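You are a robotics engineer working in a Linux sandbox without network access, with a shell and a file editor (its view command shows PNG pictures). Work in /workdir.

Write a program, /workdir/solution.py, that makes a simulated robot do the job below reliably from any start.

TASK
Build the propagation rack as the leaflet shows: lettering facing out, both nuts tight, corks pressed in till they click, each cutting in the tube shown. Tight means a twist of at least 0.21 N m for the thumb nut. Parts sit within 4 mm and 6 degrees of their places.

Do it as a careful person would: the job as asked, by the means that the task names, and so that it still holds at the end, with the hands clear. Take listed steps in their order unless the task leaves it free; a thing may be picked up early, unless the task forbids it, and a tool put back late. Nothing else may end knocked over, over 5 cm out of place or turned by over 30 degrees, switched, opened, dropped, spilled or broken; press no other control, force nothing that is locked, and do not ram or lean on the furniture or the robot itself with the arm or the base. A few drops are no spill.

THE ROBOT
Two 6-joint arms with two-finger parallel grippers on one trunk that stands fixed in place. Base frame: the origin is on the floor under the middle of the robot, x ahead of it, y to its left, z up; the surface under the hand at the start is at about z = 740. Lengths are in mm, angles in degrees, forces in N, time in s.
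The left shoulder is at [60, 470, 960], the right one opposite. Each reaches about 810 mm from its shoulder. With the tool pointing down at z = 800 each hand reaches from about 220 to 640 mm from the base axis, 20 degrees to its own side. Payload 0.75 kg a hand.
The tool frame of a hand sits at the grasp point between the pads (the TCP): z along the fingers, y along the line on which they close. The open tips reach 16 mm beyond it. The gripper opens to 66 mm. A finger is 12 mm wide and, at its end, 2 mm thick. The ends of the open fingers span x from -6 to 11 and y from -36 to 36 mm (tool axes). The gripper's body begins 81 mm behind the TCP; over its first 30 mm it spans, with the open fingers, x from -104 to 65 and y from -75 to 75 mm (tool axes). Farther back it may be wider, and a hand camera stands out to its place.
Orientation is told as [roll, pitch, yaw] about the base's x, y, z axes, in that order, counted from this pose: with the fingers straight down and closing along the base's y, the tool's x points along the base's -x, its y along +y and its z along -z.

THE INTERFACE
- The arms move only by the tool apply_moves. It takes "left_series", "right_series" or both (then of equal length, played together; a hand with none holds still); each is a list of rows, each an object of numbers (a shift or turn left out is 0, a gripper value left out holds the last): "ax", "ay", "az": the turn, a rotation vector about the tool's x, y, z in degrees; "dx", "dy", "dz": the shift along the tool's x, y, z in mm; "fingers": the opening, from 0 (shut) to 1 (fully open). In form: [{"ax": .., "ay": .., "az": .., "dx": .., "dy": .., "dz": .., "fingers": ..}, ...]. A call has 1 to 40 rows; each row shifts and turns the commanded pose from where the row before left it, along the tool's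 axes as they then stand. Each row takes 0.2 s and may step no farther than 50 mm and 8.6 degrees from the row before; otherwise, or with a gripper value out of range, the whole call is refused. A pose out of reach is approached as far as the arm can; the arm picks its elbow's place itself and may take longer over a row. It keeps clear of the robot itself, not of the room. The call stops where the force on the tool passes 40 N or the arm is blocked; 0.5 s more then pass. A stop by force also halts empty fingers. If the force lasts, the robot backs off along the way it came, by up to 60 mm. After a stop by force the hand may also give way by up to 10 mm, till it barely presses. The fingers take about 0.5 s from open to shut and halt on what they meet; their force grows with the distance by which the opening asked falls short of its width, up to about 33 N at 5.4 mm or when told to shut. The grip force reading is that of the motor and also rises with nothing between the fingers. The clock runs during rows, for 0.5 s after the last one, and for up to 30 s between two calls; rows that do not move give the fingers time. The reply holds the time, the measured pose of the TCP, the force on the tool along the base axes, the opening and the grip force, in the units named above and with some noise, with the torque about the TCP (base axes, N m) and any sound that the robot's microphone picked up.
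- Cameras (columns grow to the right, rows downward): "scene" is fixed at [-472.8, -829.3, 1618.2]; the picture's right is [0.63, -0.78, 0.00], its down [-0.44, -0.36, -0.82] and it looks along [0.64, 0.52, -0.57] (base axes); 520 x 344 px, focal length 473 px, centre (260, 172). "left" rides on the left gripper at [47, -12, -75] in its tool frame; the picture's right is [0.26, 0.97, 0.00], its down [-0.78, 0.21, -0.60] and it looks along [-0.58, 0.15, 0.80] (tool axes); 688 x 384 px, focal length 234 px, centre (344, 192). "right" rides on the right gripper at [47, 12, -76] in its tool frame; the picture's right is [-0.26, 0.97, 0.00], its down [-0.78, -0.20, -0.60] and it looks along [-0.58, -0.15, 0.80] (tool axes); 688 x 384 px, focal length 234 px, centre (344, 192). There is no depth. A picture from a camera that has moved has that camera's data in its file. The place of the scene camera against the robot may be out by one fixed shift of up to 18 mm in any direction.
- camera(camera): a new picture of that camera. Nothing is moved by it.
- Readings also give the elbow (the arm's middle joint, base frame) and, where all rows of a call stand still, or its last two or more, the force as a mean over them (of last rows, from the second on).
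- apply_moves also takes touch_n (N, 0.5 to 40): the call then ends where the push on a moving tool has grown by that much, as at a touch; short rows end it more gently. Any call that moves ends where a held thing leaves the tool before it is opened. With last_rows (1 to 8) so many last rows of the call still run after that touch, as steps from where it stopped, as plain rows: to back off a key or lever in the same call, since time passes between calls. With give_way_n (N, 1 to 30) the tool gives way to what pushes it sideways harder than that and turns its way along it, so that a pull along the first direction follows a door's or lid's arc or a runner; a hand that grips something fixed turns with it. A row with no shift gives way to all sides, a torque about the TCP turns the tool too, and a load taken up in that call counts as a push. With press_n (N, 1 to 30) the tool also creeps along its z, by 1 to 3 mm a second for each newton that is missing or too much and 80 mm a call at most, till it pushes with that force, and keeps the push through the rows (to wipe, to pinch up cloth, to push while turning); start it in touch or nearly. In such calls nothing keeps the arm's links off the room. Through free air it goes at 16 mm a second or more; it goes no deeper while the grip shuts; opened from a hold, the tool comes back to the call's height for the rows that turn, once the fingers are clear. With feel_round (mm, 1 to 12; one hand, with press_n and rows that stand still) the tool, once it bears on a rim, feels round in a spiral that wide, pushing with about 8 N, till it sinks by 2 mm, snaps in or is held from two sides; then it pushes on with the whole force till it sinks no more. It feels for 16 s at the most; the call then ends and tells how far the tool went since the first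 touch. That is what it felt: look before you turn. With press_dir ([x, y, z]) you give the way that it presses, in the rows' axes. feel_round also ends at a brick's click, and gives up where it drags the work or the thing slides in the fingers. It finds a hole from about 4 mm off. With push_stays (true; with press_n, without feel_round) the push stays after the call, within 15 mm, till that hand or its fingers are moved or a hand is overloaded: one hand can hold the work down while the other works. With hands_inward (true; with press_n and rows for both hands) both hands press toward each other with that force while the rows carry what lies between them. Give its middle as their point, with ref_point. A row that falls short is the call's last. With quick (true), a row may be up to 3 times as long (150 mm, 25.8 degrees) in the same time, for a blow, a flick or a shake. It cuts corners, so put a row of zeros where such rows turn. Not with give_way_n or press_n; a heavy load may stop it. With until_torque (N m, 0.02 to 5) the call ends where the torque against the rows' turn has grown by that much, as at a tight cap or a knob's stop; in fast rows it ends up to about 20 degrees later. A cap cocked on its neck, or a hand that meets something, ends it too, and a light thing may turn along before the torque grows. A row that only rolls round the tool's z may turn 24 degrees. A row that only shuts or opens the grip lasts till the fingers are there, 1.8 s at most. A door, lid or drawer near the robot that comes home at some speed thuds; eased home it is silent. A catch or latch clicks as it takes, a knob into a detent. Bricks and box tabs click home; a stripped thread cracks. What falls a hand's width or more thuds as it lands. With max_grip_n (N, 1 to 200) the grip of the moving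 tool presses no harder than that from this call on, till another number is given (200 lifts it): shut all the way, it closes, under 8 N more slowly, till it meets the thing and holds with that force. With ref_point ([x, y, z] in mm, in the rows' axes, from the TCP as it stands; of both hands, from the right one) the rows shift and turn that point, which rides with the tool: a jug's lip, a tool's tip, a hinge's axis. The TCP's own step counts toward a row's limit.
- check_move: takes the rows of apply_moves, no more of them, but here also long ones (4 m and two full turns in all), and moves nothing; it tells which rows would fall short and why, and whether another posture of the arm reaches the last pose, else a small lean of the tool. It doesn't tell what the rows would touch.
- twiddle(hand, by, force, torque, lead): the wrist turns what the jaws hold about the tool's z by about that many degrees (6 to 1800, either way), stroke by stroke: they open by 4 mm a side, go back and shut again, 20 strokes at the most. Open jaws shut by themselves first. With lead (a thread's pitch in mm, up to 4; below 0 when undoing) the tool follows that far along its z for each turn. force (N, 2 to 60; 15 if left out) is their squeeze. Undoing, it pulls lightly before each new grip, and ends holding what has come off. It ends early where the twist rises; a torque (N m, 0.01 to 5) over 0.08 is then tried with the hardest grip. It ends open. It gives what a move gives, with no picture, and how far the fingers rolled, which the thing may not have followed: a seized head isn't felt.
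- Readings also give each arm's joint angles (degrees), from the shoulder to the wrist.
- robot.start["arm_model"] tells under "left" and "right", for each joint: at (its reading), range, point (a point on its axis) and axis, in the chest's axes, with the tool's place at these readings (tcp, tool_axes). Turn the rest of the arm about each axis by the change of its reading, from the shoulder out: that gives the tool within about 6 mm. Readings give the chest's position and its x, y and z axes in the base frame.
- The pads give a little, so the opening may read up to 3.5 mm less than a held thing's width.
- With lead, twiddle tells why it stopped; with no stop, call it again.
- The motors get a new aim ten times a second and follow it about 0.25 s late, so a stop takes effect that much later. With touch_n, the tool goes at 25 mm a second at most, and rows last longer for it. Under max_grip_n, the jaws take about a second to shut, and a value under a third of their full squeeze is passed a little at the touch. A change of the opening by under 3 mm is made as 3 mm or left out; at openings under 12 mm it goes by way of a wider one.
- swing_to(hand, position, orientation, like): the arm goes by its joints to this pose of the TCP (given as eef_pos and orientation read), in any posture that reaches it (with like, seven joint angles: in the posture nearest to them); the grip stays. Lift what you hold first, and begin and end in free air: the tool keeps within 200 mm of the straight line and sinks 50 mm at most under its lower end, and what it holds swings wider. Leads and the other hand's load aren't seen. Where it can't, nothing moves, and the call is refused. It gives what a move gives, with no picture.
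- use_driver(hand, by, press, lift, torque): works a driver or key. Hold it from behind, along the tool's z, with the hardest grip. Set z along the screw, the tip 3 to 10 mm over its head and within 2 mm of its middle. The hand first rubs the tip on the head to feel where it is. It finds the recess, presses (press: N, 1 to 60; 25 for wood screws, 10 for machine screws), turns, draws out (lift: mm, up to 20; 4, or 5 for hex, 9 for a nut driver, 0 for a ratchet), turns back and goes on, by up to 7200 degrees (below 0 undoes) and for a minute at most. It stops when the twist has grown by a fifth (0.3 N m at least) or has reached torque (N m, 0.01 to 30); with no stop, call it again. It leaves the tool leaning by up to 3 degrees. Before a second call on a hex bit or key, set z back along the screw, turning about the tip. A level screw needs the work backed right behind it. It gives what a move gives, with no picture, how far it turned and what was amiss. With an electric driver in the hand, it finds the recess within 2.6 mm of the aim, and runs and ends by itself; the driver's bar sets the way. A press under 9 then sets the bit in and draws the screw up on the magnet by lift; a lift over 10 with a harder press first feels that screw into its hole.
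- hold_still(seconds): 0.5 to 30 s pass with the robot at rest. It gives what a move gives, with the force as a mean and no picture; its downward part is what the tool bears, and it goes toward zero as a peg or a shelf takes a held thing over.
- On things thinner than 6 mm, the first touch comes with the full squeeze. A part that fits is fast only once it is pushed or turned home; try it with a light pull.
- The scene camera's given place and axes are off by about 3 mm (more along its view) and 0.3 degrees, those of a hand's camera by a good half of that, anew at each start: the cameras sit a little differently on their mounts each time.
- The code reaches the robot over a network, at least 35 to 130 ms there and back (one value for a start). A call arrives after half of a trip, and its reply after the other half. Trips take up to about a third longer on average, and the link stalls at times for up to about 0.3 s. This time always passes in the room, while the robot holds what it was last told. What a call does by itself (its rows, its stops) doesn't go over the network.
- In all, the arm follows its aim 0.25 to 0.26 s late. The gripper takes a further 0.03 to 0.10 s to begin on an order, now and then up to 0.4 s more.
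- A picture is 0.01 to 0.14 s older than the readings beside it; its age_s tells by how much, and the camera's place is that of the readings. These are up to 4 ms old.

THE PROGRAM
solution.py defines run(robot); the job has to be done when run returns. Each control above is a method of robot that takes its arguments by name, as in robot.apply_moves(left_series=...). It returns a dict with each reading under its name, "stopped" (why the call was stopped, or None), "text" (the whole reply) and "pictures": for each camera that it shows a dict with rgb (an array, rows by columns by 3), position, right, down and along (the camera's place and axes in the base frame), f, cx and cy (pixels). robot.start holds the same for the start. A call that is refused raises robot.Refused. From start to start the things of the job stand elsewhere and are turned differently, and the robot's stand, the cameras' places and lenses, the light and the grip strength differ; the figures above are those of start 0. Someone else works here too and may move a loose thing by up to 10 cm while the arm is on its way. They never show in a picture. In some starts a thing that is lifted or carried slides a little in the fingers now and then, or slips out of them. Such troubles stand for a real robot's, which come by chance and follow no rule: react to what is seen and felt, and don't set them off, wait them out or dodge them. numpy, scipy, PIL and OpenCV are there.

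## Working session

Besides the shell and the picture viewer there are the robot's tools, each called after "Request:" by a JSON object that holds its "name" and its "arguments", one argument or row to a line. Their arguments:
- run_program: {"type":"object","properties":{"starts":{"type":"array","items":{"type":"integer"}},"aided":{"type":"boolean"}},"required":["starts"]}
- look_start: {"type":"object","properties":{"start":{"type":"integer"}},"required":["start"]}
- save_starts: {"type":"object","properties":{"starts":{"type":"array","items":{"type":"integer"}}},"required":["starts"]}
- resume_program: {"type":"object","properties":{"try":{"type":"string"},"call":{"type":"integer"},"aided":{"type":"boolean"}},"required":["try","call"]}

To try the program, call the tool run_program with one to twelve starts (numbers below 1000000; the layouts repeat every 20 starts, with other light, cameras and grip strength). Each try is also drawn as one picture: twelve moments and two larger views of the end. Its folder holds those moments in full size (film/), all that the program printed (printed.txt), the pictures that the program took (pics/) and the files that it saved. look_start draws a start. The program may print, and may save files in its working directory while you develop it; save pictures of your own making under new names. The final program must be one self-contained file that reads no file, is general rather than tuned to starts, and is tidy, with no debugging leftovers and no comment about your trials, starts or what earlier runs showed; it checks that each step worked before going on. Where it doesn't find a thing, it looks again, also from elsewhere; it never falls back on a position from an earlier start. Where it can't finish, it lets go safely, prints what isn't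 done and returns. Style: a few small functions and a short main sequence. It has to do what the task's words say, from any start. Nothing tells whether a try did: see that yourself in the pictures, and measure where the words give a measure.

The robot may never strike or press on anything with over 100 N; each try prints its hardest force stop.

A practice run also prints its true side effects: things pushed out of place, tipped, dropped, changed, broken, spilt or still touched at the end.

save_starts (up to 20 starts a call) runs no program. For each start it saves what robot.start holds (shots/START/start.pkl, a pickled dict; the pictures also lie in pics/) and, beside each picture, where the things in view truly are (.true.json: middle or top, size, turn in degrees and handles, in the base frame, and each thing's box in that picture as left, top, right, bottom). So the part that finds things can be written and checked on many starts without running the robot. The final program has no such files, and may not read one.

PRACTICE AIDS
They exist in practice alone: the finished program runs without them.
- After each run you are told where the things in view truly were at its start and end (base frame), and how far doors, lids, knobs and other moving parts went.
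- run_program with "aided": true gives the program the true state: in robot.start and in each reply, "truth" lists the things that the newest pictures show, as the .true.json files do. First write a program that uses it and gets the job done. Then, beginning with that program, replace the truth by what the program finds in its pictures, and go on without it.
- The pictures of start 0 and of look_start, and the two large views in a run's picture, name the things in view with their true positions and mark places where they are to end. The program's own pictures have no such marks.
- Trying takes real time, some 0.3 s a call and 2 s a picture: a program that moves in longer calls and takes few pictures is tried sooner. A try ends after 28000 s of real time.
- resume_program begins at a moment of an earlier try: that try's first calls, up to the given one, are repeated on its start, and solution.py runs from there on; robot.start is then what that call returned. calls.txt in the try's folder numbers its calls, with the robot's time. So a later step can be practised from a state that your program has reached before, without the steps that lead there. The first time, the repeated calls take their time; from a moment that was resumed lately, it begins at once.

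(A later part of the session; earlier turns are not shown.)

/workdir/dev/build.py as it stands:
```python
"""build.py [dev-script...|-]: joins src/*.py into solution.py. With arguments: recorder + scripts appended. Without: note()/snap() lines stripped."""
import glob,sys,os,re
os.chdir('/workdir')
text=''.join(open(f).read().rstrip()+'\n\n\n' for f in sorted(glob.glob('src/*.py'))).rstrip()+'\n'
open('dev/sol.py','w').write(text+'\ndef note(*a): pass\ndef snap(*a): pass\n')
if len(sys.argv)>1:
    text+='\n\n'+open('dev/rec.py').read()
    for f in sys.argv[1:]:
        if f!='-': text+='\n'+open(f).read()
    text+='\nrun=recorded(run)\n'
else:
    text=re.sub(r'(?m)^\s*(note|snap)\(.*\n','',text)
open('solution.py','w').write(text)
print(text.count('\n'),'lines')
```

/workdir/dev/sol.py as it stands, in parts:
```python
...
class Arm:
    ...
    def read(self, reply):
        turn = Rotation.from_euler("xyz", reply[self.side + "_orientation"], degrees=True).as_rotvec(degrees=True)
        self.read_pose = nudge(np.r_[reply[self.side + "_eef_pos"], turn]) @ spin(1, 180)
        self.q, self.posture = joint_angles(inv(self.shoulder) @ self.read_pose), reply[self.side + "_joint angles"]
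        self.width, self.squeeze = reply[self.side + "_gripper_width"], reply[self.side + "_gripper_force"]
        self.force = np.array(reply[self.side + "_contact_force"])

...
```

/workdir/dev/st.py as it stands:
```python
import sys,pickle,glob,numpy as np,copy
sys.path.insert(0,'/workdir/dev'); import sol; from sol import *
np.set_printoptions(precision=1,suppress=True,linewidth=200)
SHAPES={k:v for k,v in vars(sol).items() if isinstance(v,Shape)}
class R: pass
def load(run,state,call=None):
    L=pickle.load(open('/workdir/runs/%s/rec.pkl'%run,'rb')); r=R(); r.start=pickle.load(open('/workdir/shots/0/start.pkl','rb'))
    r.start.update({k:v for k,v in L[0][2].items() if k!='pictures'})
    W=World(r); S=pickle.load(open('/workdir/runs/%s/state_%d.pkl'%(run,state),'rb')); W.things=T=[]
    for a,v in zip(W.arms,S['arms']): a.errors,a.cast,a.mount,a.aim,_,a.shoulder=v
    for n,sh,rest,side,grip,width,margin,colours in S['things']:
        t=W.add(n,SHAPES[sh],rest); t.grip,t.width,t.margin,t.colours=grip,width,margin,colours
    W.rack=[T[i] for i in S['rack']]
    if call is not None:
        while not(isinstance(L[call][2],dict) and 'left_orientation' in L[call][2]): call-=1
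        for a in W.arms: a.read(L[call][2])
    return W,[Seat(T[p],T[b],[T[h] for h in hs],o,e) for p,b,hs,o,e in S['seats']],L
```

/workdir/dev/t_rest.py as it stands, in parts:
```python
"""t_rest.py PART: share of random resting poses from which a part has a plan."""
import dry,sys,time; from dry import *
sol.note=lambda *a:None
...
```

```bash
cd /workdir; cp -r src keep/src_051pre; cd dev; export OMP_NUM_THREADS=1 OPENBLAS_NUM_THREADS=1
python3 - <<'E'
s=open('t_rest.py').read()
s=s.replace("import dry,sys,time; from dry import *","import sys,time; from dry import *\ndry=sys.modules['dry']")
open('t_rest.py','w').write(s)
E
(timeout 550 python3 t_rest.py NUT 1 14 > /tmp/r1.txt 2>&1; timeout 300 python3 t_rest.py STOPPER 1 10 >> /tmp/r1.txt 2>&1 ) & (timeout 250 python3 t_rest.py PLATE 1 12 > /tmp/r2.txt 2>&1; timeout 300 python3 t_rest.py UPRIGHT 1 10 >> /tmp/r2.txt 2>&1); wait; cat /tmp/r1.txt /tmp/r2.txt
```

```text
NUT {15.0: 1, 30.0: 66}
  0 0 D D D D D D D D D D D D D D
  1 180 A A A A A A A A A A A A
  2 65 D D D D D D D D D D D D D
STOPPER {19.0: 10, 30.0: 26}
  0 0 D D D D D D D D D D
  1 180 A A A A A A A A A
  2 115 D D D D D A D D D D
PLATE {5.0: 78, 42.0: 192}
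  0 90 A A A A A A A A
  1 90 A A A A A A A A A
UPRIGHT {16.0: 37, 44.0: 82}
  0 90 A A A T T
  1 90 A Xt205[349,-61,761] D A D A T T A
  2 90 A D A A A D T A D
```

```bash
cd /workdir; cat src/70_handle.py src/90_main.py
```

```text
# ---------------------------------------------------------------- taking and putting

SLIPS = np.array([*spin(1, np.array([0, 18, -18, 36, -36, 54, -54])), shift(z=9), shift(z=18),
                  *[shift(x) for x in (9, -9, 18, -18)]])     # how a thing may swing or slide between the pads


class Lost(Trouble):
    """A thing is not where it was thought to be."""

    def __init__(self, thing):
        super().__init__("the %s is not where it was" % thing.name)
        self.thing = thing


def confirm(world, thing, shots):
    """Corrects a thing's pose from new pictures, of which the last one has to show it."""
    expected, tries = thing.pose, []
    plumb = [(squared(expected, thing.shape), 0.8)] if thing.shape in (NUT, STOPPER) and 2 < tilt(expected) < 20 else []
    for thing.pose, loose in plumb + [(expected, 0.8), (expected, 2.0)]:
        match = fit_together(world, shots[-1].arm, [([thing], *play_of(thing.shape, thing.pose, loose))], shots)[0]
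        tries.append((min(match, evidence(world, thing, shots[-1:]) + 0.1), thing.pose))
        if tries[-1][0] > CLEARLY:
            break
    match, thing.pose = max(tries, key=lambda found: found[0])
    if match < 0:
        snap("lost_" + thing.name, shots, world.but(), thing.points().mean(0), 70)
        thing.pose = expected
        raise Lost(thing)


def holding(arm, width):
    return max(width - 5, 1.2) < arm.width < width + 3 and arm.squeeze > 2


def check_hold(thing):
    if not holding(thing.arm, thing.width):
        raise Lost(thing)


def take(world, thing, hold):
    """Takes a thing from where it rests, or from the other hand."""
    arm, giver = hold.arm, thing.arm
    if not giver:
        park(world, arm.other)
    ready = hold.tool @ shift(z=-BACK_OFF)
    shots = view(world, arm, thing.points(), [(thing.pose @ ready @ arm.mount)[:3, 3]])
    if giver:
        see_in_hand(world, thing, [Shot(giver), *shots])
    arm.open_to(hold.width + hold.slack)
    go(world, arm, thing.pose @ ready)
    shots.append(Shot(arm))
    confirm(world, thing, shots)
    tool = thing.pose @ hold.tool
    note("take", thing.name, arm.side, "lean", tilt(tool @ spin(0, 180)), "width", hold.width)
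    snap("take_" + thing.name, shots, world.but(), put(tool, [0, 0, 10]), 45)
    if thing.shape is CUTTING:      # a finger that comes down on it would crush it
        Approach(arm, tool, tool[:3, 2]).through(32, 22, 16, 12, 9, 6, 4, 2, 0, force=5.5)
    else:
        Approach(arm, tool, tool[:3, 2]).through(32, 20, 10, 4, 0)
    arm.shut(GRIPS[thing.shape].force)
    miss = step_between(tool, arm.tool())
    note("  shut", miss, arm.width)
    if not holding(arm, hold.width):
        back_off(arm, hold.width)
        raise Lost(thing)
    old_width, arm.held = thing.width, thing
    thing.arm, thing.width, thing.grip = arm, hold.width, shift(-miss[0], 0, -miss[2]) @ inv(hold.tool)
    if giver:
        giver.held = None
        back_off(giver, old_width)
        park(world, giver)
    else:
        arm.glide(shift(z=LIFT) @ arm.tool(), 5)
    check_hold(thing)


def back_off(arm, width):
    arm.open_to(width + SLACK)
    arm.glide(arm.tool() @ shift(z=-BACK_OFF))


def let_go(thing, rest=None):
    arm, thing.rest = thing.arm, thing.pose if rest is None else rest
    thing.arm = arm.held = None
    back_off(arm, thing.width)


def see_in_hand(world, thing, shots, plays=()):
    """Measures how the thing sits between the fingers, along with these plays; gives their matches."""
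    check_hold(thing)
    pads = thing.arm.tool() @ shift(2, 0, 8)
    plays = [*plays, ([thing], pads, [1.5, 1, 1.5, .7, 2, .7])]
    matches = fit_together(world, thing.arm, plays, shots)
    poses = list(pads @ SLIPS @ inv(pads) @ thing.pose) + [flipped(thing.pose, 30)] * (thing.shape is UPRIGHT)
    for pose in poses:
        slid = Fit(thing.shape, pose, shots, [4, 1, 4, 1, 8, 1], world.but(thing), pads)
        note("  slid?", slid.step, slid.match)
        if slid.match - ENOUGH[thing.shape] > max(matches[-1] + (0.05 if pose is poses[0] else 0.1), 0):
            thing.pose = slid.pose
            matches = fit_together(world, thing.arm, plays, shots)
        if matches[-1] > {UPRIGHT: 0.3, PLATE: 0.2, STOPPER: -0.05}.get(thing.shape, 0.08):
            break
    slip = step_between(pads, thing.pose @ inv(poses[0]) @ pads)
    if norm(slip[:3]) > 8 or norm(slip[3:]) > 14:
        raise Trouble("the %s has slid in the fingers" % thing.name)
    thing.pose = by_band(world, thing, thing.pose, shots)
    return matches


def put_down(world, thing, pose):
    arm = thing.arm
    park(world, arm.other)
    go(world, arm, shift(z=30) @ pose @ inv(thing.grip))
    see_in_hand(world, thing, [Shot(arm)])
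    Approach(arm, pose @ inv(thing.grip), -Z).through(16, 8, 3, -2)
    note("  down", step_between(pose, thing.pose))
    let_go(thing)


def lay_aside(world, thing):
    """Puts a thing down on a free spot of the table, as flat as it can; a tube stays upright."""
    count, tips = 3000, put(inv(thing.grip), [0, 0, 19])
    poses = stopovers(thing.shape, True, count, front_of(world) + 40)
    poses[:, 1, 3] += RANDOM.uniform(-330, 330, count)
    poses[:, 2, 3] += TABLE + 1 - put(poses, np.vstack([thing.shape.skin, tips]))[..., 2].min(1)
    cost = rate(thing.arm, poses @ inv(thing.grip), np.full(count, thing.width), LIFT, world.but(thing))
    room = gaps(carried(shift(z=12) @ poses, thing.shape.balls()), world.but(thing))
    put_down(world, thing, poses[(cost + put(poses, thing.shape.skin)[..., 2].mean(1) + 99 * (room < 10)).argmin()])


def rake_starts(thing):
    """Where the fingertips may be set down: behind a thing or in the rail's holes, with x away from the thing."""
    shape = thing.shape
    middle = thing.pose @ (shift(z=100) @ spin(1, 90) if shape is CUTTING else shift(*shape.skin.mean(0)))
    for side in (90, -90) if shape in (CUTTING, RAIL) else range(0, 360, 30):
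        behind = frame([*middle[:2, 3], TABLE], Z, middle[:3, 0]) @ spin(2, side)
        edge = put(inv(behind) @ thing.pose, shape.skin)[:, 0].max()
        yield behind @ shift({CUTTING: 17, RAIL: -4}.get(shape, edge + 7))


def rakes(world, thing, opening):
    """The ways to draw a lying thing along: their cost, the arm, the tool's path and where the thing ends."""
    things, skews = world.but(thing), (0, 40, -40) if thing.shape in (RAIL, PLATE, UPRIGHT) else (0,)
    for start, skew, length in itertools.product(rake_starts(thing), skews, (60, 85, 110, 150)):
        way = (start @ spin(2, 180 + skew))[:3, 0]
        moves = np.array([shift(*part * way) for part in np.linspace(0, length, 9)])
        ends = shift(*-10 * way) @ moves[2:] @ thing.pose
        if (ends[-1, 0, 3] < min(front_of(world), thing.pose[0, 3])
                or gaps(carried(shift(z=5) @ ends, thing.shape.balls()), things).min() < -1):
            continue
        cost = cost_to_take(world, thing, ends[-1]) + (length + abs(skew)) / 500
        for arm, lean in itertools.product(world.arms, (0, 25, 35, 42, 49, 56)):
            tools = moves @ start @ spin(1, 180 - lean * np.linspace(1, 0.5, 9)) @ shift(-7, 0, -17)
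            if thing.shape is RAIL or gaps(carried(shift(z=2) @ tools[0], hand_balls(opening)), [thing]) > 0:
                effort = rate(arm, shift(z=2) @ tools, np.full(9, opening - SLACK), 0, things, 1.0).max() / 4
                yield cost + effort, arm, tools, ends[-1]


def rake(world, thing):
    """Draws a lying thing with the fingertips to where it is easier to get at, if there is need."""
    now, opening = cost_to_take(world, thing, thing.pose), {CUTTING: 50, RAIL: 56}.get(thing.shape, 20)
    needed = now > 4 if thing.shape in (CUTTING, RAIL) else not any(holds_at_rest(world, thing))
    ways = rakes(world, thing, opening) if needed else ()
    cost, arm, tools, end = min(ways, key=lambda way: way[0], default=[np.inf] * 4)
    note("  rake", now, cost)
    if cost < now:
        park(world, arm.other)
        arm.open_to(opening)
        go(world, arm, tools[0] @ shift(z=-BACK_OFF))
        confirm(world, thing, [Shot(arm)])
        way = Approach(arm, tools[0], tools[0, :3, 2], (7, 0, 17))
        way.through(32, 22, 15, 9, 4, 0, -3)
        snap("rake_" + thing.name, [Shot(arm)], world.but(), tools[0, :3, 3], 60)
        arm.move(arm.rows_along([way.aim_for(*shift(z=-3) @ pair) for pair in zip(tools[1:], tools)]) + [{}])
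        note("  raked", step_between(tools[-1], arm.tool()), arm.force)
        arm.glide(arm.tool() @ shift(z=-BACK_OFF))
        thing.pose = end
        raise Lost(thing)


def fetch(world, thing, goal, lift, regrip):
    """Gets the thing into a hand that can bring it to the goal; with `regrip`, by another grip than it has."""
    if thing.arm:
        park(world, thing.arm.other)
    elif thing.points()[:, 2].mean() < TABLE + 16:
        rake(world, thing)
    for turn in range(4):
        first, stop, second = plan(world, thing, goal, lift, regrip and turn == 0)
        if not thing.arm:
            take(world, thing, first)
        if second is None:
            return
        if put(stop, thing.shape.skin)[:, 2].min() < TABLE + 5:
            put_down(world, thing, stop)
        else:
            go(world, thing.arm, stop @ first.tool)
            check_hold(thing)
            take(world, thing, second)
    raise Trouble("no grip brings the %s to its place" % thing.name)
# ---------------------------------------------------------------- the job

PARTS = [("base", BASE, 1), ("parts tray", PARTS_TRAY, 1), ("plant tray", PLANT_TRAY, 1), ("name plate", PLATE, 1),
         ("upright", UPRIGHT, 2), ("rail", RAIL, 1), ("thumb nut", NUT, 2), ("tube", TUBE, 4), ("cork", STOPPER, 4),
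         *[(name, CUTTING, 1) for name in LEAVES]]


def survey(world):
    """Calibrates the arms and finds every thing."""
    shots = look_round(world)
    world.add("leaflet", LEAFLET, leaflet_pose(calibrate(world.arms, shots)))
    for name, shape, count in PARTS:
        for _ in range(count):
            world.add(name, shape)
    world.rack = world.of(BASE)
    found = find_missing(world, shots)
    level(world, shots)
    find_all(world, found)
    note("FOUND", "".join("\n   %s %s %.0f %.2f" % (t.name, t.points().mean(0).round(), tilt(t.pose), t.margin) for t in world.things[2:]))


def steps_of_leaflet(world):
    """All seats, in the leaflet's order.  Within a step, the arm that brings the parts begins at its far end."""
    base, plate, rail = world.of(BASE) + world.of(PLATE) + world.of(RAIL)
    way = -1 if base.pose[1, 0] > 0 else 1      # through the base's holes from the robot's left to its right
    uprights, nuts, tubes, corks = [sorted(world.of(shape), key=lambda part: -part.pose[1, 3])
                                    for shape in (UPRIGHT, NUT, TUBE, STOPPER)]
    return ([Seat(plate, base, [base], (0, -36, -16), [16])]
            + [Seat(upright, base, [base], (x, 12, 0), [15]) for upright, x in zip(uprights, STUDS[::way])][::-1]
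            + [Seat(rail, base, uprights, None, [22])]
            + [Seat(nut, base, [upright], (0, 0, 78), [4]) for nut, upright in zip(nuts, uprights)]
            + [Seat(tube, base, [base], (x, 12, -15), [87, 15]) for tube, x in zip(tubes, SOCKETS[::way])]
            + [Seat(cork, base, [tube], (0, 0, 111), [10.3]) for cork, tube in zip(corks, tubes)][::-1]
            + [Seat(cutting, base, [cork], (0, 0, -106), [118, 7])
               for cutting, cork in zip(world.of(CUTTING)[::way], corks)])


def next_seat(world, to_do):
    """Within a step the order is free: a part that is hard to get at waits till the others have made room."""
    step, costs = [seat for seat in to_do if seat.part.shape is to_do[0].part.shape], []
    for seat in step:
        costs.append(cost_to_take(world, seat.part, seat.part.pose))
        if costs[-1] < 4:
            break
    return step[np.argmin(costs)]


def get_clear(world):
    """After trouble: notes what has fallen from a hand, and draws both hands back from whatever they are near."""
    fallen = []
    for arm in world.arms:
        thing = arm.held
        if thing and not holding(arm, thing.width):
            thing.rest, thing.arm, arm.held = shift(z=TABLE - thing.points()[:, 2].min()) @ thing.pose, None, None
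            fallen.append(thing)
        arm.settle(arm.q)
        if (room_for(arm, arm.q, world.but(*fallen)) < [15 if arm.held else 4, 4 - BERTH]).any():
            if not arm.held:
                arm.open_to(arm.width + SLACK / 2)
            arm.glide((shift(z=30) @ arm.tool() if arm.held else arm.tool() @ shift(z=-30)), 4)
    return fallen


def recover(world, seat, trouble):
    """Finds again what was moved or dropped."""
    for thing in {*get_clear(world), trouble.thing if isinstance(trouble, Lost) else seat.part}:
        if thing.pose is not None and not thing.arm:
            look_closer(world, thing)
    find_all(world, [])
    if seat.part in world.rack:
        world.rack.remove(seat.part)
    if not seat.part.arm and seat.filled():
        world.rack.append(seat.part)


def build(world, seat):
    if seat.part not in world.rack:
        install(world, seat)
    if seat.part.shape is NUT:
        tighten(world, seat)
    if seat.part.shape is STOPPER and world.clicks() == seat.clicks:
        press_home(world, seat)


def work_through(world, to_do):
    """Fills the seats one by one; after trouble it looks what has happened and tries again."""
    seat, trouble = to_do[0], None
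    while to_do:
        try:
            if trouble:
                recover(world, seat, trouble)
            if not (trouble and (seat.part.arm or seat.part in world.rack)):
                seat = next_seat(world, to_do)
            note("STEP", seat.part.name, keep(world, to_do)) if not trouble else note("AGAIN", seat.part.name)
            build(world, seat)
            to_do.remove(seat)
            trouble = None
        except (Trouble, world.robot.Refused, LookupError, ValueError) as error:
            trouble, seat.failures = error, seat.failures + 1
            note("TROUBLE", seat.part.name, trouble, "" if isinstance(error, Trouble) else traceback.format_exc())
            if seat.failures == 19:
                raise


def clear_hands(world):
    """Lays down what a hand still holds and parks both arms."""
    get_clear(world)
    for arm in world.arms:
        if arm.held:
            lay_aside(world, arm.held)
    for arm in world.arms:
        park(world, arm)


def run(robot):
    world, to_do = World(robot), None
    try:
        survey(world)
        to_do = steps_of_leaflet(world)
        work_through(world, to_do)
    except Exception as trouble:
        note(traceback.format_exc())
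        left = ", ".join(seat.part.name for seat in to_do) if to_do else "all steps"
        print("Stopped, as %s. Not done: %s." % (trouble, left))
    try:
        clear_hands(world)
    except Exception as trouble:
        note(traceback.format_exc())
        print("The hands are not clear: %s." % trouble)
```

```bash
cd /workdir; export OMP_NUM_THREADS=1 OPENBLAS_NUM_THREADS=1; python3 dev/build.py; awk 'length>120{print FILENAME": "FNR": "length}' solution.py; wc -l solution.py; python3 dev/t_unused.py; python3 dev/build.py -; cd dev; (timeout 540 python3 dry.py 2000 2010 > /tmp/d1.txt 2>&1 &  timeout 540 python3 dry.py 2010 2018 0.1 0.03 > /tmp/d2.txt 2>&1; wait); cut -c1-420 /tmp/d1.txt /tmp/d2.txt
```

```text
2195 lines
2195 solution.py
unused run
long edge_clues 40
long route 35
long guess 35
long search 33
['snap", "click"))', 'keep = meet & (abs(misses(values))', 'keep], rays[keep]', 'keep this much farther from each o']
2301 lines
2000 040_start300 36s ok | 
2001 036_start201 28s ok | 
2002 044_start502 27s ok | edge -48@travel<go<fetch<work_through
2003 041_start403 26s ok | 
2004 044_start504 33s ok | 
2005 036_start205 35s ok | 
2006 040_start306 30s ok | 
2007 040_start307 32s ok | 
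2008 044_start508 39s ok | 
2009 044_start509 27s ok | 
2010 040_start310 59s ok | (moved thumb nut) x2; (moved cork); (moved purple cutting); (slid pink cutting)
2011 044_start511 33s ok | (moved white cutting)
2012 040_start312 31s ok | (moved pink cutting)
2013 036_start213 35s ok | !upright: the right arm finds no clear way [go<take<fetch<install] ; (moved rail); (slip cork [ 345. -168.  750.]); (slid cork); !cork: the cork sits askew in the fingers [install<build<work_through] ; (moved white cutting); (slid purple cutting)
2014 040_start314 27s ok | (slid cork); (moved cork); hand-platform -3@rake<fetch<work_through; (slip green cutting [375. -61. 747.])
2015 044_start515 28s ok | (slip upright [ 468. -250.  771.]); (slip upright [318.  28. 748.]); (slid thumb nut); (slid tube); (moved cork); (moved purple cutting)
2016 036_start216 25s ok | (slid upright); (slip rail [362. -97. 746.]); (slid tube)
2017 036_start217 31s ok | (slid cork) x2; (moved white cutting)
```

```bash
cd /workdir; rm -rf keep/src_051pre; cp -r src keep/src_051; python3 dev/build.py -; df -h /workdir | tail -1
```

```text
2301 lines
/dev/vda        252G   12G   70G  15% /
```

Request:
{"name": "run_program", "arguments": {
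  "starts": [800,801,802,803,804,805,806,807,808,809,810,811]
}}

```text
start 800: the program ran to its end; ended at 2938 s after 1504 calls; force stops 0; side effects: none; picture: runs/051_start800/film.png
truly, at the start (base frame, mm): rack base middle [401.0, -90.0, 753.0], turned -86.0 degrees; rack rail middle [258.0, -56.0, 746.0], turned -96.0 degrees; name plate middle [285.0, 255.0, 770.0], turned -90.0 degrees; rack upright middle [445.0, 305.0, 798.0], turned -90.0 degrees; rack upright middle [445.0, 205.0, 798.0], turned -90.0 degrees; rooting tube middle [305.0, -326.0, 804.0], turned -90.0 degrees; green cutting middle [426.0, -437.0, 845.0], turned -90.0 degrees; rooting tube middle [306.0, -382.0, 804.0], turned -90.0 degrees; pink cutting middle [425.0, -325.0, 845.0], turned -90.0 degrees; rooting tube middle [306.0, -438.0, 804.0], turned -90.0 degrees; white cutting middle [426.0, -493.0, 845.0], turned -90.0 degrees; rooting tube middle [306.0, -494.0, 804.0], turned -90.0 degrees; purple cutting middle [425.0, -381.0, 845.0], turned -90.0 degrees; thumb nut middle [388.0, 263.0, 757.0], turned -89.0 degrees; thumb nut middle [268.0, 181.0, 757.0], turned -69.0 degrees; bored cork middle [335.0, 336.0, 760.0], turned -90.0 degrees
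truly, at the end (base frame, mm): rack base middle [402.0, -90.0, 753.0], turned -86.0 degrees; rack rail middle [414.0, -90.0, 833.0], turned -86.0 degrees; name plate middle [366.0, -92.0, 772.0], turned -86.0 degrees; rack upright middle [405.0, 55.0, 800.0], turned -88.0 degrees; rack upright middle [423.0, -234.0, 800.0], turned 93.0 degrees; rooting tube middle [410.0, 0.0, 806.0], turned 52.0 degrees; green cutting middle [447.0, -1.0, 851.0], turned -90.0 degrees; rooting tube middle [413.0, -59.0, 806.0], turned 65.0 degrees; pink cutting middle [451.0, -56.0, 853.0], turned -86.0 degrees; rooting tube middle [417.0, -120.0, 806.0], turned -56.0 degrees; white cutting middle [454.0, -119.0, 851.0], turned -88.0 degrees; rooting tube middle [421.0, -180.0, 806.0], turned -4.0 degrees; purple cutting middle [458.0, -178.0, 850.0], turned -87.0 degrees; thumb nut middle [405.0, 55.0, 847.0], turned 128.0 degrees; thumb nut middle [423.0, -234.0, 847.0], turned 125.0 degrees; bored cork middle [411.0, 0.0, 862.0], turned 9.0 degrees

start 801: the program ran to its end; ended at 718 s after 353 calls; force stops 0; side effects: none; picture: runs/051_start801/film.png
truly, at the start (base frame, mm): rack base middle [444.0, -90.0, 753.0], turned -90.0 degrees; rack rail middle [320.0, -103.0, 746.0], turned -91.0 degrees; name plate middle [335.0, 255.0, 770.0], turned -90.0 degrees; rack upright middle [495.0, 305.0, 798.0], turned -90.0 degrees; rack upright middle [495.0, 205.0, 798.0], turned -90.0 degrees; rooting tube middle [370.0, -316.0, 804.0], turned -90.0 degrees; green cutting middle [351.0, -282.0, 786.0], turned 156.0 degrees; rooting tube middle [370.0, -372.0, 804.0], turned -90.0 degrees; pink cutting middle [490.0, -316.0, 845.0], turned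 -90.0 degrees; rooting tube middle [370.0, -428.0, 804.0], turned -90.0 degrees; white cutting middle [490.0, -484.0, 845.0], turned -90.0 degrees; rooting tube middle [370.0, -484.0, 804.0], turned -90.0 degrees; purple cutting middle [490.0, -372.0, 845.0], turned -90.0 degrees; thumb nut middle [438.0, 300.0, 757.0], turned -90.0 degrees; thumb nut middle [438.0, 210.0, 757.0], turned -90.0 degrees; bored cork middle [385.0, 336.0, 760.0], turned -90.0 degrees
truly, at the end (base frame, mm): rack base middle [444.0, -90.0, 753.0], turned -90.0 degrees; rack rail middle [320.0, -103.0, 746.0], turned -91.0 degrees; name plate middle [408.0, -91.0, 772.0], turned -90.0 degrees; rack upright middle [495.0, 305.0, 798.0], turned -90.0 degrees; rack upright middle [315.0, 65.0, 759.0], turned 89.0 degrees; rooting tube middle [370.0, -316.0, 804.0], turned -90.0 degrees; green cutting middle [351.0, -282.0, 786.0], turned 156.0 degrees; rooting tube middle [370.0, -372.0, 804.0], turned -90.0 degrees; pink cutting middle [490.0, -316.0, 845.0], turned -90.0 degrees; rooting tube middle [370.0, -428.0, 804.0], turned -90.0 degrees; white cutting middle [490.0, -484.0, 845.0], turned -90.0 degrees; rooting tube middle [370.0, -484.0, 804.0], turned -90.0 degrees; purple cutting middle [490.0, -372.0, 845.0], turned -90.0 degrees; thumb nut middle [438.0, 300.0, 757.0], turned -90.0 degrees; bored cork middle [385.0, 336.0, 760.0], turned -90.0 degrees; bored cork middle [385.0, 282.0, 760.0], turned -90.0 degrees
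Stopped, as the upright is nowhere to be seen. Not done: upright, upright, rail, thumb nut, thumb nut, tube, tube, tube, tube, cork, cork, cork, cork, green cutting, pink cutting, white cutting, purple cutting.

start 802: the program ran to its end; ended at 3232 s after 1831 calls; force stops 0; side effects: none; picture: runs/051_start802/film.png
truly, at the start (base frame, mm): rack base middle [522.0, 26.0, 753.0], turned -111.0 degrees; rack rail middle [355.0, 28.0, 746.0], turned -85.0 degrees; name plate middle [385.0, 355.0, 770.0], turned -90.0 degrees; rack upright middle [545.0, 405.0, 798.0], turned -90.0 degrees; rack upright middle [545.0, 305.0, 798.0], turned -90.0 degrees; rooting tube middle [420.0, -216.0, 804.0], turned -90.0 degrees; green cutting middle [540.0, -328.0, 845.0], turned -90.0 degrees; rooting tube middle [420.0, -272.0, 804.0], turned -90.0 degrees; pink cutting middle [540.0, -216.0, 845.0], turned -90.0 degrees; rooting tube middle [420.0, -328.0, 804.0], turned -90.0 degrees; white cutting middle [540.0, -384.0, 845.0], turned -90.0 degrees; rooting tube middle [420.0, -384.0, 804.0], turned -90.0 degrees; purple cutting middle [269.0, -284.0, 742.0], turned 27.0 degrees; thumb nut middle [488.0, 400.0, 757.0], turned -90.0 degrees; thumb nut middle [488.0, 310.0, 757.0], turned -90.0 degrees; bored cork middle [435.0, 436.0, 760.0], turned -90.0 degrees
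truly, at the end (base frame, mm): rack base middle [523.0, 26.0, 753.0], turned -112.0 degrees; rack rail middle [534.0, 22.0, 833.0], turned -112.0 degrees; name plate middle [489.0, 39.0, 772.0], turned -112.0 degrees; rack upright middle [587.0, 156.0, 800.0], turned -112.0 degrees; rack upright middle [481.0, -113.0, 800.0], turned -112.0 degrees; rooting tube middle [568.0, 105.0, 806.0], turned 56.0 degrees; green cutting middle [602.0, 91.0, 851.0], turned -112.0 degrees; rooting tube middle [546.0, 50.0, 806.0], turned 19.0 degrees; pink cutting middle [580.0, 34.0, 852.0], turned -115.0 degrees; rooting tube middle [524.0, -6.0, 806.0], turned 22.0 degrees; white cutting middle [558.0, -20.0, 851.0], turned -112.0 degrees; rooting tube middle [502.0, -62.0, 806.0], turned -111.0 degrees; purple cutting middle [536.0, -78.0, 851.0], turned -116.0 degrees; thumb nut middle [587.0, 156.0, 847.0], turned 18.0 degrees; thumb nut middle [481.0, -113.0, 847.0], turned 127.0 degrees; bored cork middle [569.0, 105.0, 862.0], turned -22.0 degrees

start 803: the program ran to its end; ended at 3165 s after 1701 calls; force stops 0; side effects: none; picture: runs/051_start803/film.png
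truly, at the start (base frame, mm): rack base middle [458.0, -40.0, 753.0], turned -84.0 degrees; rack rail middle [320.0, -35.0, 746.0], turned -94.0 degrees; name plate middle [335.0, 305.0, 770.0], turned -90.0 degrees; rack upright middle [589.0, 387.0, 748.0], turned -5.0 degrees; rack upright middle [495.0, 255.0, 798.0], turned -90.0 degrees; rooting tube middle [330.0, -279.0, 804.0], turned -86.0 degrees; green cutting middle [458.0, -381.0, 845.0], turned -86.0 degrees; rooting tube middle [334.0, -335.0, 804.0], turned -86.0 degrees; pink cutting middle [449.0, -270.0, 845.0], turned -86.0 degrees; rooting tube middle [338.0, -391.0, 804.0], turned -86.0 degrees; white cutting middle [462.0, -437.0, 845.0], turned -86.0 degrees; rooting tube middle [343.0, -447.0, 804.0], turned -86.0 degrees; purple cutting middle [453.0, -326.0, 845.0], turned -86.0 degrees; thumb nut middle [438.0, 350.0, 757.0], turned -90.0 degrees; thumb nut middle [438.0, 260.0, 757.0], turned -90.0 degrees; bored cork middle [385.0, 386.0, 760.0], turned -90.0 degrees
truly, at the end (base frame, mm): rack base middle [458.0, -40.0, 753.0], turned -84.0 degrees; rack rail middle [471.0, -39.0, 833.0], turned -84.0 degrees; name plate middle [423.0, -43.0, 772.0], turned -84.0 degrees; rack upright middle [455.0, 106.0, 800.0], turned 94.0 degrees; rack upright middle [486.0, -182.0, 800.0], turned -84.0 degrees; rooting tube middle [462.0, 50.0, 806.0], turned 16.0 degrees; green cutting middle [499.0, 54.0, 851.0], turned -83.0 degrees; rooting tube middle [468.0, -9.0, 806.0], turned 20.0 degrees; pink cutting middle [506.0, -7.0, 853.0], turned -88.0 degrees; rooting tube middle [474.0, -69.0, 806.0], turned 52.0 degrees; white cutting middle [512.0, -68.0, 850.0], turned -88.0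 degrees; rooting tube middle [481.0, -128.0, 806.0], turned -114.0 degrees; purple cutting middle [517.0, -125.0, 851.0], turned -85.0 degrees; thumb nut middle [455.0, 106.0, 847.0], turned -55.0 degrees; thumb nut middle [486.0, -182.0, 847.0], turned -128.0 degrees; bored cork middle [464.0, 50.0, 862.0], turned 21.0 degrees

start 804: the program ran to its end; ended at 3218 s after 1727 calls; force stops 0; side effects: none; picture: runs/051_start804/film.png
truly, at the start (base frame, mm): rack base middle [501.0, 39.0, 753.0], turned -88.0 degrees; rack rail middle [361.0, 38.0, 746.0], turned -93.0 degrees; name plate middle [385.0, 355.0, 770.0], turned -90.0 degrees; rack upright middle [628.0, 415.0, 757.0], turned 161.0 degrees; rack upright middle [545.0, 305.0, 798.0], turned -90.0 degrees; rooting tube middle [399.0, -222.0, 804.0], turned -97.0 degrees; green cutting middle [505.0, -348.0, 845.0], turned -97.0 degrees; rooting tube middle [393.0, -278.0, 804.0], turned -97.0 degrees; pink cutting middle [535.0, -267.0, 750.0], turned 173.0 degrees; rooting tube middle [386.0, -334.0, 804.0], turned -97.0 degrees; white cutting middle [498.0, -404.0, 845.0], turned -97.0 degrees; rooting tube middle [379.0, -389.0, 804.0], turned -97.0 degrees; purple cutting middle [603.0, -310.0, 766.0], turned 36.0 degrees; thumb nut middle [488.0, 400.0, 757.0], turned -90.0 degrees; thumb nut middle [488.0, 310.0, 757.0], turned -90.0 degrees; bored cork middle [435.0, 436.0, 760.0], turned -90.0 degrees
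truly, at the end (base frame, mm): rack base middle [501.0, 39.0, 753.0], turned -88.0 degrees; rack rail middle [514.0, 39.0, 833.0], turned -88.0 degrees; name plate middle [465.0, 37.0, 772.0], turned -89.0 degrees; rack upright middle [509.0, 184.0, 800.0], turned 90.0 degrees; rack upright middle [517.0, -106.0, 800.0], turned -90.0 degrees; rooting tube middle [512.0, 129.0, 806.0], turned -7.0 degrees; green cutting middle [549.0, 127.0, 851.0], turned -92.0 degrees; rooting tube middle [513.0, 69.0, 806.0], turned 13.0 degrees; pink cutting middle [550.0, 71.0, 851.0], turned -87.0 degrees; rooting tube middle [515.0, 9.0, 806.0], turned 32.0 degrees; white cutting middle [553.0, 10.0, 853.0], turned -88.0 degrees; rooting tube middle [517.0, -51.0, 806.0], turned 47.0 degrees; purple cutting middle [554.0, -54.0, 850.0], turned -94.0 degrees; thumb nut middle [517.0, -106.0, 847.0], turned 103.0 degrees; bored cork middle [513.0, 129.0, 862.0], turned -16.0 degrees; bored cork middle [514.0, 69.0, 862.0], turned -26.0 degrees

start 805: the program ran to its end; ended at 2906 s after 1492 calls; force stops 0; side effects: none; picture: runs/051_start805/film.png
truly, at the start (base frame, mm): rack base middle [423.0, -73.0, 753.0], turned -84.0 degrees; rack rail middle [259.0, -100.0, 746.0], turned -86.0 degrees; name plate middle [285.0, 255.0, 770.0], turned -90.0 degrees; rack upright middle [445.0, 305.0, 798.0], turned -90.0 degrees; rack upright middle [445.0, 205.0, 798.0], turned -90.0 degrees; rooting tube middle [315.0, -318.0, 804.0], turned -89.0 degrees; green cutting middle [437.0, -426.0, 845.0], turned -89.0 degrees; rooting tube middle [316.0, -374.0, 804.0], turned -89.0 degrees; pink cutting middle [434.0, -314.0, 845.0], turned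 -89.0 degrees; rooting tube middle [318.0, -430.0, 804.0], turned -89.0 degrees; white cutting middle [439.0, -482.0, 845.0], turned -89.0 degrees; rooting tube middle [319.0, -486.0, 804.0], turned -89.0 degrees; purple cutting middle [436.0, -370.0, 845.0], turned -89.0 degrees; thumb nut middle [388.0, 300.0, 757.0], turned -90.0 degrees; thumb nut middle [384.0, 376.0, 750.0], turned 176.0 degrees; bored cork middle [335.0, 336.0, 760.0], turned -90.0 degrees
truly, at the end (base frame, mm): rack base middle [423.0, -73.0, 753.0], turned -84.0 degrees; rack rail middle [435.0, -73.0, 833.0], turned -84.0 degrees; name plate middle [388.0, -77.0, 772.0], turned -84.0 degrees; rack upright middle [420.0, 73.0, 800.0], turned -86.0 degrees; rack upright middle [450.0, -216.0, 800.0], turned 95.0 degrees; rooting tube middle [427.0, 17.0, 806.0], turned 18.0 degrees; green cutting middle [463.0, 20.0, 851.0], turned -86.0 degrees; rooting tube middle [433.0, -42.0, 806.0], turned 50.0 degrees; pink cutting middle [469.0, -39.0, 851.0], turned -83.0 degrees; rooting tube middle [439.0, -101.0, 806.0], turned -38.0 degrees; white cutting middle [476.0, -99.0, 851.0], turned -87.0 degrees; rooting tube middle [446.0, -162.0, 806.0], turned 21.0 degrees; purple cutting middle [483.0, -159.0, 851.0], turned -86.0 degrees; thumb nut middle [450.0, -216.0, 847.0], turned -125.0 degrees; thumb nut middle [420.0, 73.0, 847.0], turned 29.0 degrees; bored cork middle [427.0, 17.0, 862.0], turned 109.0 degrees

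start 806: the program ran to its end; ended at 3071 s after 1562 calls; force stops 0; side effects: none; picture: runs/051_start806/film.png
truly, at the start (base frame, mm): rack base middle [442.0, -40.0, 753.0], turned -82.0 degrees; rack rail middle [321.0, -46.0, 746.0], turned -90.0 degrees; name plate middle [335.0, 305.0, 770.0], turned -90.0 degrees; rack upright middle [495.0, 355.0, 798.0], turned -90.0 degrees; rack upright middle [495.0, 255.0, 798.0], turned -90.0 degrees; rooting tube middle [354.0, -277.0, 804.0], turned -87.0 degrees; green cutting middle [478.0, -383.0, 845.0], turned -87.0 degrees; rooting tube middle [356.0, -333.0, 804.0], turned -87.0 degrees; pink cutting middle [473.0, -271.0, 845.0], turned -87.0 degrees; rooting tube middle [359.0, -389.0, 804.0], turned -87.0 degrees; white cutting middle [484.0, -496.0, 759.0], turned 119.0 degrees; rooting tube middle [361.0, -445.0, 804.0], turned -87.0 degrees; purple cutting middle [476.0, -327.0, 845.0], turned -87.0 degrees; thumb nut middle [438.0, 350.0, 757.0], turned -90.0 degrees; thumb nut middle [438.0, 260.0, 757.0], turned -90.0 degrees; bored cork middle [385.0, 386.0, 760.0], turned -90.0 degrees
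truly, at the end (base frame, mm): rack base middle [442.0, -40.0, 753.0], turned -82.0 degrees; rack rail middle [454.0, -39.0, 833.0], turned -82.0 degrees; name plate middle [407.0, -46.0, 772.0], turned -82.0 degrees; rack upright middle [433.0, 105.0, 800.0], turned -83.0 degrees; rack upright middle [474.0, -182.0, 800.0], turned -84.0 degrees; rooting tube middle [443.0, 50.0, 806.0], turned 22.0 degrees; green cutting middle [479.0, 55.0, 851.0], turned -82.0 degrees; rooting tube middle [451.0, -9.0, 806.0], turned 18.0 degrees; pink cutting middle [487.0, -6.0, 851.0], turned -86.0 degrees; rooting tube middle [459.0, -69.0, 806.0], turned 39.0 degrees; white cutting middle [497.0, -64.0, 853.0], turned -82.0 degrees; rooting tube middle [467.0, -129.0, 806.0], turned 82.0 degrees; purple cutting middle [504.0, -125.0, 851.0], turned -84.0 degrees; thumb nut middle [433.0, 105.0, 847.0], turned 125.0 degrees; thumb nut middle [474.0, -182.0, 847.0], turned 55.0 degrees; bored cork middle [444.0, 50.0, 862.0], turned 8.0 degrees

start 807: the program ran to its end; ended at 2960 s after 1560 calls; force stops 0; side effects: none; picture: runs/051_start807/film.png
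truly, at the start (base frame, mm): rack base middle [397.0, -58.0, 753.0], turned -93.0 degrees; rack rail middle [271.0, -88.0, 746.0], turned -85.0 degrees; name plate middle [285.0, 255.0, 770.0], turned -90.0 degrees; rack upright middle [445.0, 305.0, 798.0], turned -90.0 degrees; rack upright middle [445.0, 205.0, 798.0], turned -90.0 degrees; rooting tube middle [279.0, -320.0, 804.0], turned -88.0 degrees; green cutting middle [403.0, -427.0, 845.0], turned -88.0 degrees; rooting tube middle [281.0, -376.0, 804.0], turned -88.0 degrees; pink cutting middle [399.0, -315.0, 845.0], turned -88.0 degrees; rooting tube middle [283.0, -432.0, 804.0], turned -88.0 degrees; white cutting middle [405.0, -483.0, 845.0], turned -88.0 degrees; rooting tube middle [286.0, -488.0, 804.0], turned -88.0 degrees; purple cutting middle [401.0, -371.0, 845.0], turned -88.0 degrees; thumb nut middle [380.0, 262.0, 757.0], turned 93.0 degrees; thumb nut middle [393.0, 182.0, 757.0], turned -102.0 degrees; bored cork middle [335.0, 336.0, 760.0], turned -90.0 degrees
truly, at the end (base frame, mm): rack base middle [397.0, -58.0, 753.0], turned -93.0 degrees; rack rail middle [409.0, -60.0, 833.0], turned -92.0 degrees; name plate middle [361.0, -57.0, 772.0], turned -93.0 degrees; rack upright middle [416.0, 86.0, 800.0], turned -95.0 degrees; rack upright middle [403.0, -204.0, 800.0], turned 86.0 degrees; rooting tube middle [414.0, 30.0, 806.0], turned 84.0 degrees; green cutting middle [450.0, 28.0, 851.0], turned -94.0 degrees; rooting tube middle [411.0, -29.0, 806.0], turned 59.0 degrees; pink cutting middle [449.0, -28.0, 854.0], turned -89.0 degrees; rooting tube middle [409.0, -89.0, 806.0], turned -62.0 degrees; white cutting middle [446.0, -93.0, 854.0], turned -97.0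 degrees; rooting tube middle [406.0, -149.0, 806.0], turned 12.0 degrees; purple cutting middle [443.0, -152.0, 854.0], turned -94.0 degrees; thumb nut middle [416.0, 86.0, 847.0], turned -28.0 degrees; thumb nut middle [403.0, -204.0, 847.0], turned -110.0 degrees; bored cork middle [414.0, 30.0, 862.0], turned 10.0 degrees

start 808: the program ran to its end; ended at 4833 s after 2348 calls; force stops 0; side effects: none; picture: runs/051_start808/film.png
truly, at the start (base frame, mm): rack base middle [401.0, -56.0, 753.0], turned -93.0 degrees; rack rail middle [260.0, -56.0, 746.0], turned -87.0 degrees; name plate middle [285.0, 255.0, 770.0], turned -90.0 degrees; rack upright middle [445.0, 305.0, 798.0], turned -90.0 degrees; rack upright middle [445.0, 205.0, 798.0], turned -90.0 degrees; rooting tube middle [280.0, -332.0, 804.0], turned -81.0 degrees; green cutting middle [415.0, -424.0, 845.0], turned -81.0 degrees; rooting tube middle [288.0, -387.0, 804.0], turned -81.0 degrees; pink cutting middle [425.0, -269.0, 742.0], turned 100.0 degrees; rooting tube middle [297.0, -443.0, 804.0], turned -81.0 degrees; white cutting middle [463.0, -540.0, 759.0], turned 156.0 degrees; rooting tube middle [305.0, -498.0, 804.0], turned -81.0 degrees; purple cutting middle [490.0, -403.0, 763.0], turned -73.0 degrees; thumb nut middle [388.0, 300.0, 757.0], turned -90.0 degrees; thumb nut middle [388.0, 210.0, 757.0], turned -90.0 degrees; bored cork middle [335.0, 336.0, 760.0], turned -90.0 degrees
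truly, at the end (base frame, mm): rack base middle [401.0, -56.0, 753.0], turned -93.0 degrees; rack rail middle [414.0, -57.0, 833.0], turned -93.0 degrees; name plate middle [365.0, -54.0, 772.0], turned -93.0 degrees; rack upright middle [421.0, 88.0, 800.0], turned -94.0 degrees; rack upright middle [405.0, -201.0, 800.0], turned -94.0 degrees; rooting tube middle [419.0, 32.0, 806.0], turned 109.0 degrees; green cutting middle [456.0, 27.0, 851.0], turned -99.0 degrees; rooting tube middle [416.0, -28.0, 806.0], turned 32.0 degrees; pink cutting middle [453.0, -31.0, 851.0], turned -95.0 degrees; rooting tube middle [413.0, -86.0, 806.0], turned 141.0 degrees; white cutting middle [445.0, -105.0, 851.0], turned -121.0 degrees; rooting tube middle [410.0, -146.0, 806.0], turned -17.0 degrees; purple cutting middle [447.0, -151.0, 851.0], turned -97.0 degrees; thumb nut middle [421.0, 88.0, 847.0], turned 119.0 degrees; thumb nut middle [405.0, -201.0, 847.0], turned -108.0 degrees; bored cork middle [420.0, 32.0, 862.0], turned -2.0 degrees

start 809: the program ran to its end; ended at 3017 s after 1629 calls; force stops 0; side effects: none; picture: runs/051_start809/film.png
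truly, at the start (base frame, mm): rack base middle [477.0, -24.0, 753.0], turned -97.0 degrees; rack rail middle [351.0, 4.0, 746.0], turned 90.0 degrees; name plate middle [335.0, 305.0, 770.0], turned -90.0 degrees; rack upright middle [593.0, 393.0, 766.0], turned 92.0 degrees; rack upright middle [495.0, 255.0, 798.0], turned -90.0 degrees; rooting tube middle [370.0, -266.0, 804.0], turned -90.0 degrees; green cutting middle [301.0, -288.0, 759.0], turned 144.0 degrees; rooting tube middle [370.0, -322.0, 804.0], turned -90.0 degrees; pink cutting middle [490.0, -266.0, 845.0], turned -90.0 degrees; rooting tube middle [370.0, -378.0, 804.0], turned -90.0 degrees; white cutting middle [490.0, -434.0, 845.0], turned -90.0 degrees; rooting tube middle [370.0, -434.0, 804.0], turned -90.0 degrees; purple cutting middle [490.0, -322.0, 845.0], turned -90.0 degrees; thumb nut middle [438.0, 350.0, 757.0], turned -90.0 degrees; thumb nut middle [438.0, 260.0, 757.0], turned -90.0 degrees; bored cork middle [385.0, 386.0, 760.0], turned -90.0 degrees
truly, at the end (base frame, mm): rack base middle [477.0, -24.0, 753.0], turned -97.0 degrees; rack rail middle [489.0, -27.0, 833.0], turned 83.0 degrees; name plate middle [442.0, -21.0, 772.0], turned -97.0 degrees; rack upright middle [471.0, -170.0, 800.0], turned 81.0 degrees; rooting tube middle [500.0, 64.0, 806.0], turned -14.0 degrees; green cutting middle [537.0, 59.0, 851.0], turned -98.0 degrees; rooting tube middle [493.0, 3.0, 806.0], turned 18.0 degrees; pink cutting middle [531.0, -2.0, 853.0], turned -98.0 degrees; rooting tube middle [486.0, -56.0, 806.0], turned 42.0 degrees; white cutting middle [523.0, -62.0, 851.0], turned -98.0 degrees; rooting tube middle [479.0, -115.0, 806.0], turned -138.0 degrees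; purple cutting middle [516.0, -121.0, 853.0], turned -98.0 degrees; thumb nut middle [507.0, 118.0, 847.0], turned 84.0 degrees; thumb nut middle [471.0, -170.0, 847.0], turned -170.0 degrees; bored cork middle [501.0, 64.0, 862.0], turned 128.0 degrees; bored cork middle [494.0, 3.0, 862.0], turned 114.0 degrees

start 810: the program ran to its end; ended at 3114 s after 1543 calls; force stops 0; side effects: none; picture: runs/051_start810/film.png
truly, at the start (base frame, mm): rack base middle [420.0, -40.0, 753.0], turned 92.0 degrees; rack rail middle [289.0, -75.0, 746.0], turned 78.0 degrees; name plate middle [285.0, 255.0, 770.0], turned -90.0 degrees; rack upright middle [445.0, 305.0, 798.0], turned -90.0 degrees; rack upright middle [445.0, 205.0, 798.0], turned -90.0 degrees; rooting tube middle [292.0, -327.0, 804.0], turned -87.0 degrees; green cutting middle [417.0, -433.0, 845.0], turned -87.0 degrees; rooting tube middle [295.0, -383.0, 804.0], turned -87.0 degrees; pink cutting middle [412.0, -321.0, 845.0], turned -87.0 degrees; rooting tube middle [297.0, -439.0, 804.0], turned -87.0 degrees; white cutting middle [419.0, -489.0, 845.0], turned -87.0 degrees; rooting tube middle [300.0, -495.0, 804.0], turned -87.0 degrees; purple cutting middle [414.0, -377.0, 845.0], turned -87.0 degrees; thumb nut middle [384.0, 320.0, 757.0], turned -4.0 degrees; thumb nut middle [388.0, 210.0, 757.0], turned -90.0 degrees; bored cork middle [335.0, 336.0, 760.0], turned -90.0 degrees
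truly, at the end (base frame, mm): rack base middle [420.0, -40.0, 753.0], turned 92.0 degrees; rack rail middle [409.0, -40.0, 833.0], turned 92.0 degrees; name plate middle [457.0, -39.0, 772.0], turned 92.0 degrees; rack upright middle [404.0, 105.0, 800.0], turned -90.0 degrees; rack upright middle [413.0, -185.0, 800.0], turned -88.0 degrees; rooting tube middle [406.0, 49.0, 806.0], turned 46.0 degrees; green cutting middle [373.0, -131.0, 851.0], turned 93.0 degrees; rooting tube middle [407.0, -10.0, 806.0], turned 47.0 degrees; pink cutting middle [371.0, -69.0, 851.0], turned 90.0 degrees; rooting tube middle [409.0, -70.0, 806.0], turned 61.0 degrees; white cutting middle [370.0, -11.0, 851.0], turned 92.0 degrees; rooting tube middle [410.0, -130.0, 806.0], turned 49.0 degrees; purple cutting middle [369.0, 45.0, 851.0], turned 97.0 degrees; thumb nut middle [404.0, 105.0, 847.0], turned -163.0 degrees; thumb nut middle [413.0, -185.0, 847.0], turned -8.0 degrees; bored cork middle [405.0, 49.0, 862.0], turned 2.0 degrees

start 811: the program ran to its end; ended at 3410 s after 1781 calls; force stops 0; side effects: none; picture: runs/051_start811/film.png
truly, at the start (base frame, mm): rack base middle [521.0, -65.0, 753.0], turned 92.0 degrees; rack rail middle [369.0, -79.0, 746.0], turned -94.0 degrees; name plate middle [385.0, 255.0, 770.0], turned -90.0 degrees; rack upright middle [545.0, 305.0, 798.0], turned -90.0 degrees; rack upright middle [545.0, 205.0, 798.0], turned -90.0 degrees; rooting tube middle [411.0, -328.0, 804.0], turned -91.0 degrees; green cutting middle [357.0, -367.0, 765.0], turned -35.0 degrees; rooting tube middle [410.0, -384.0, 804.0], turned -91.0 degrees; pink cutting middle [530.0, -330.0, 845.0], turned -91.0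 degrees; rooting tube middle [409.0, -440.0, 804.0], turned -91.0 degrees; white cutting middle [528.0, -498.0, 845.0], turned -91.0 degrees; rooting tube middle [409.0, -496.0, 804.0], turned -91.0 degrees; thumb nut middle [482.0, 267.0, 757.0], turned 91.0 degrees; thumb nut middle [488.0, 210.0, 757.0], turned -90.0 degrees; bored cork middle [435.0, 336.0, 760.0], turned -90.0 degrees; bored cork middle [435.0, 282.0, 760.0], turned -90.0 degrees
truly, at the end (base frame, mm): rack base middle [521.0, -65.0, 753.0], turned 92.0 degrees; rack rail middle [509.0, -65.0, 833.0], turned -88.0 degrees; name plate middle [557.0, -65.0, 772.0], turned 91.0 degrees; rack upright middle [505.0, 79.0, 800.0], turned -89.0 degrees; rack upright middle [514.0, -210.0, 800.0], turned 90.0 degrees; rooting tube middle [506.0, 25.0, 806.0], turned 44.0 degrees; green cutting middle [474.0, -154.0, 850.0], turned 89.0 degrees; rooting tube middle [508.0, -35.0, 806.0], turned 18.0 degrees; pink cutting middle [475.0, -81.0, 850.0], turned 68.0 degrees; rooting tube middle [510.0, -95.0, 806.0], turned -133.0 degrees; white cutting middle [470.0, -35.0, 850.0], turned 90.0 degrees; rooting tube middle [511.0, -155.0, 806.0], turned -104.0 degrees; purple cutting middle [469.0, 24.0, 850.0], turned 91.0 degrees; thumb nut middle [505.0, 79.0, 847.0], turned 48.0 degrees; thumb nut middle [514.0, -210.0, 847.0], turned 133.0 degrees; bored cork middle [505.0, 25.0, 862.0], turned 151.0 degrees
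```

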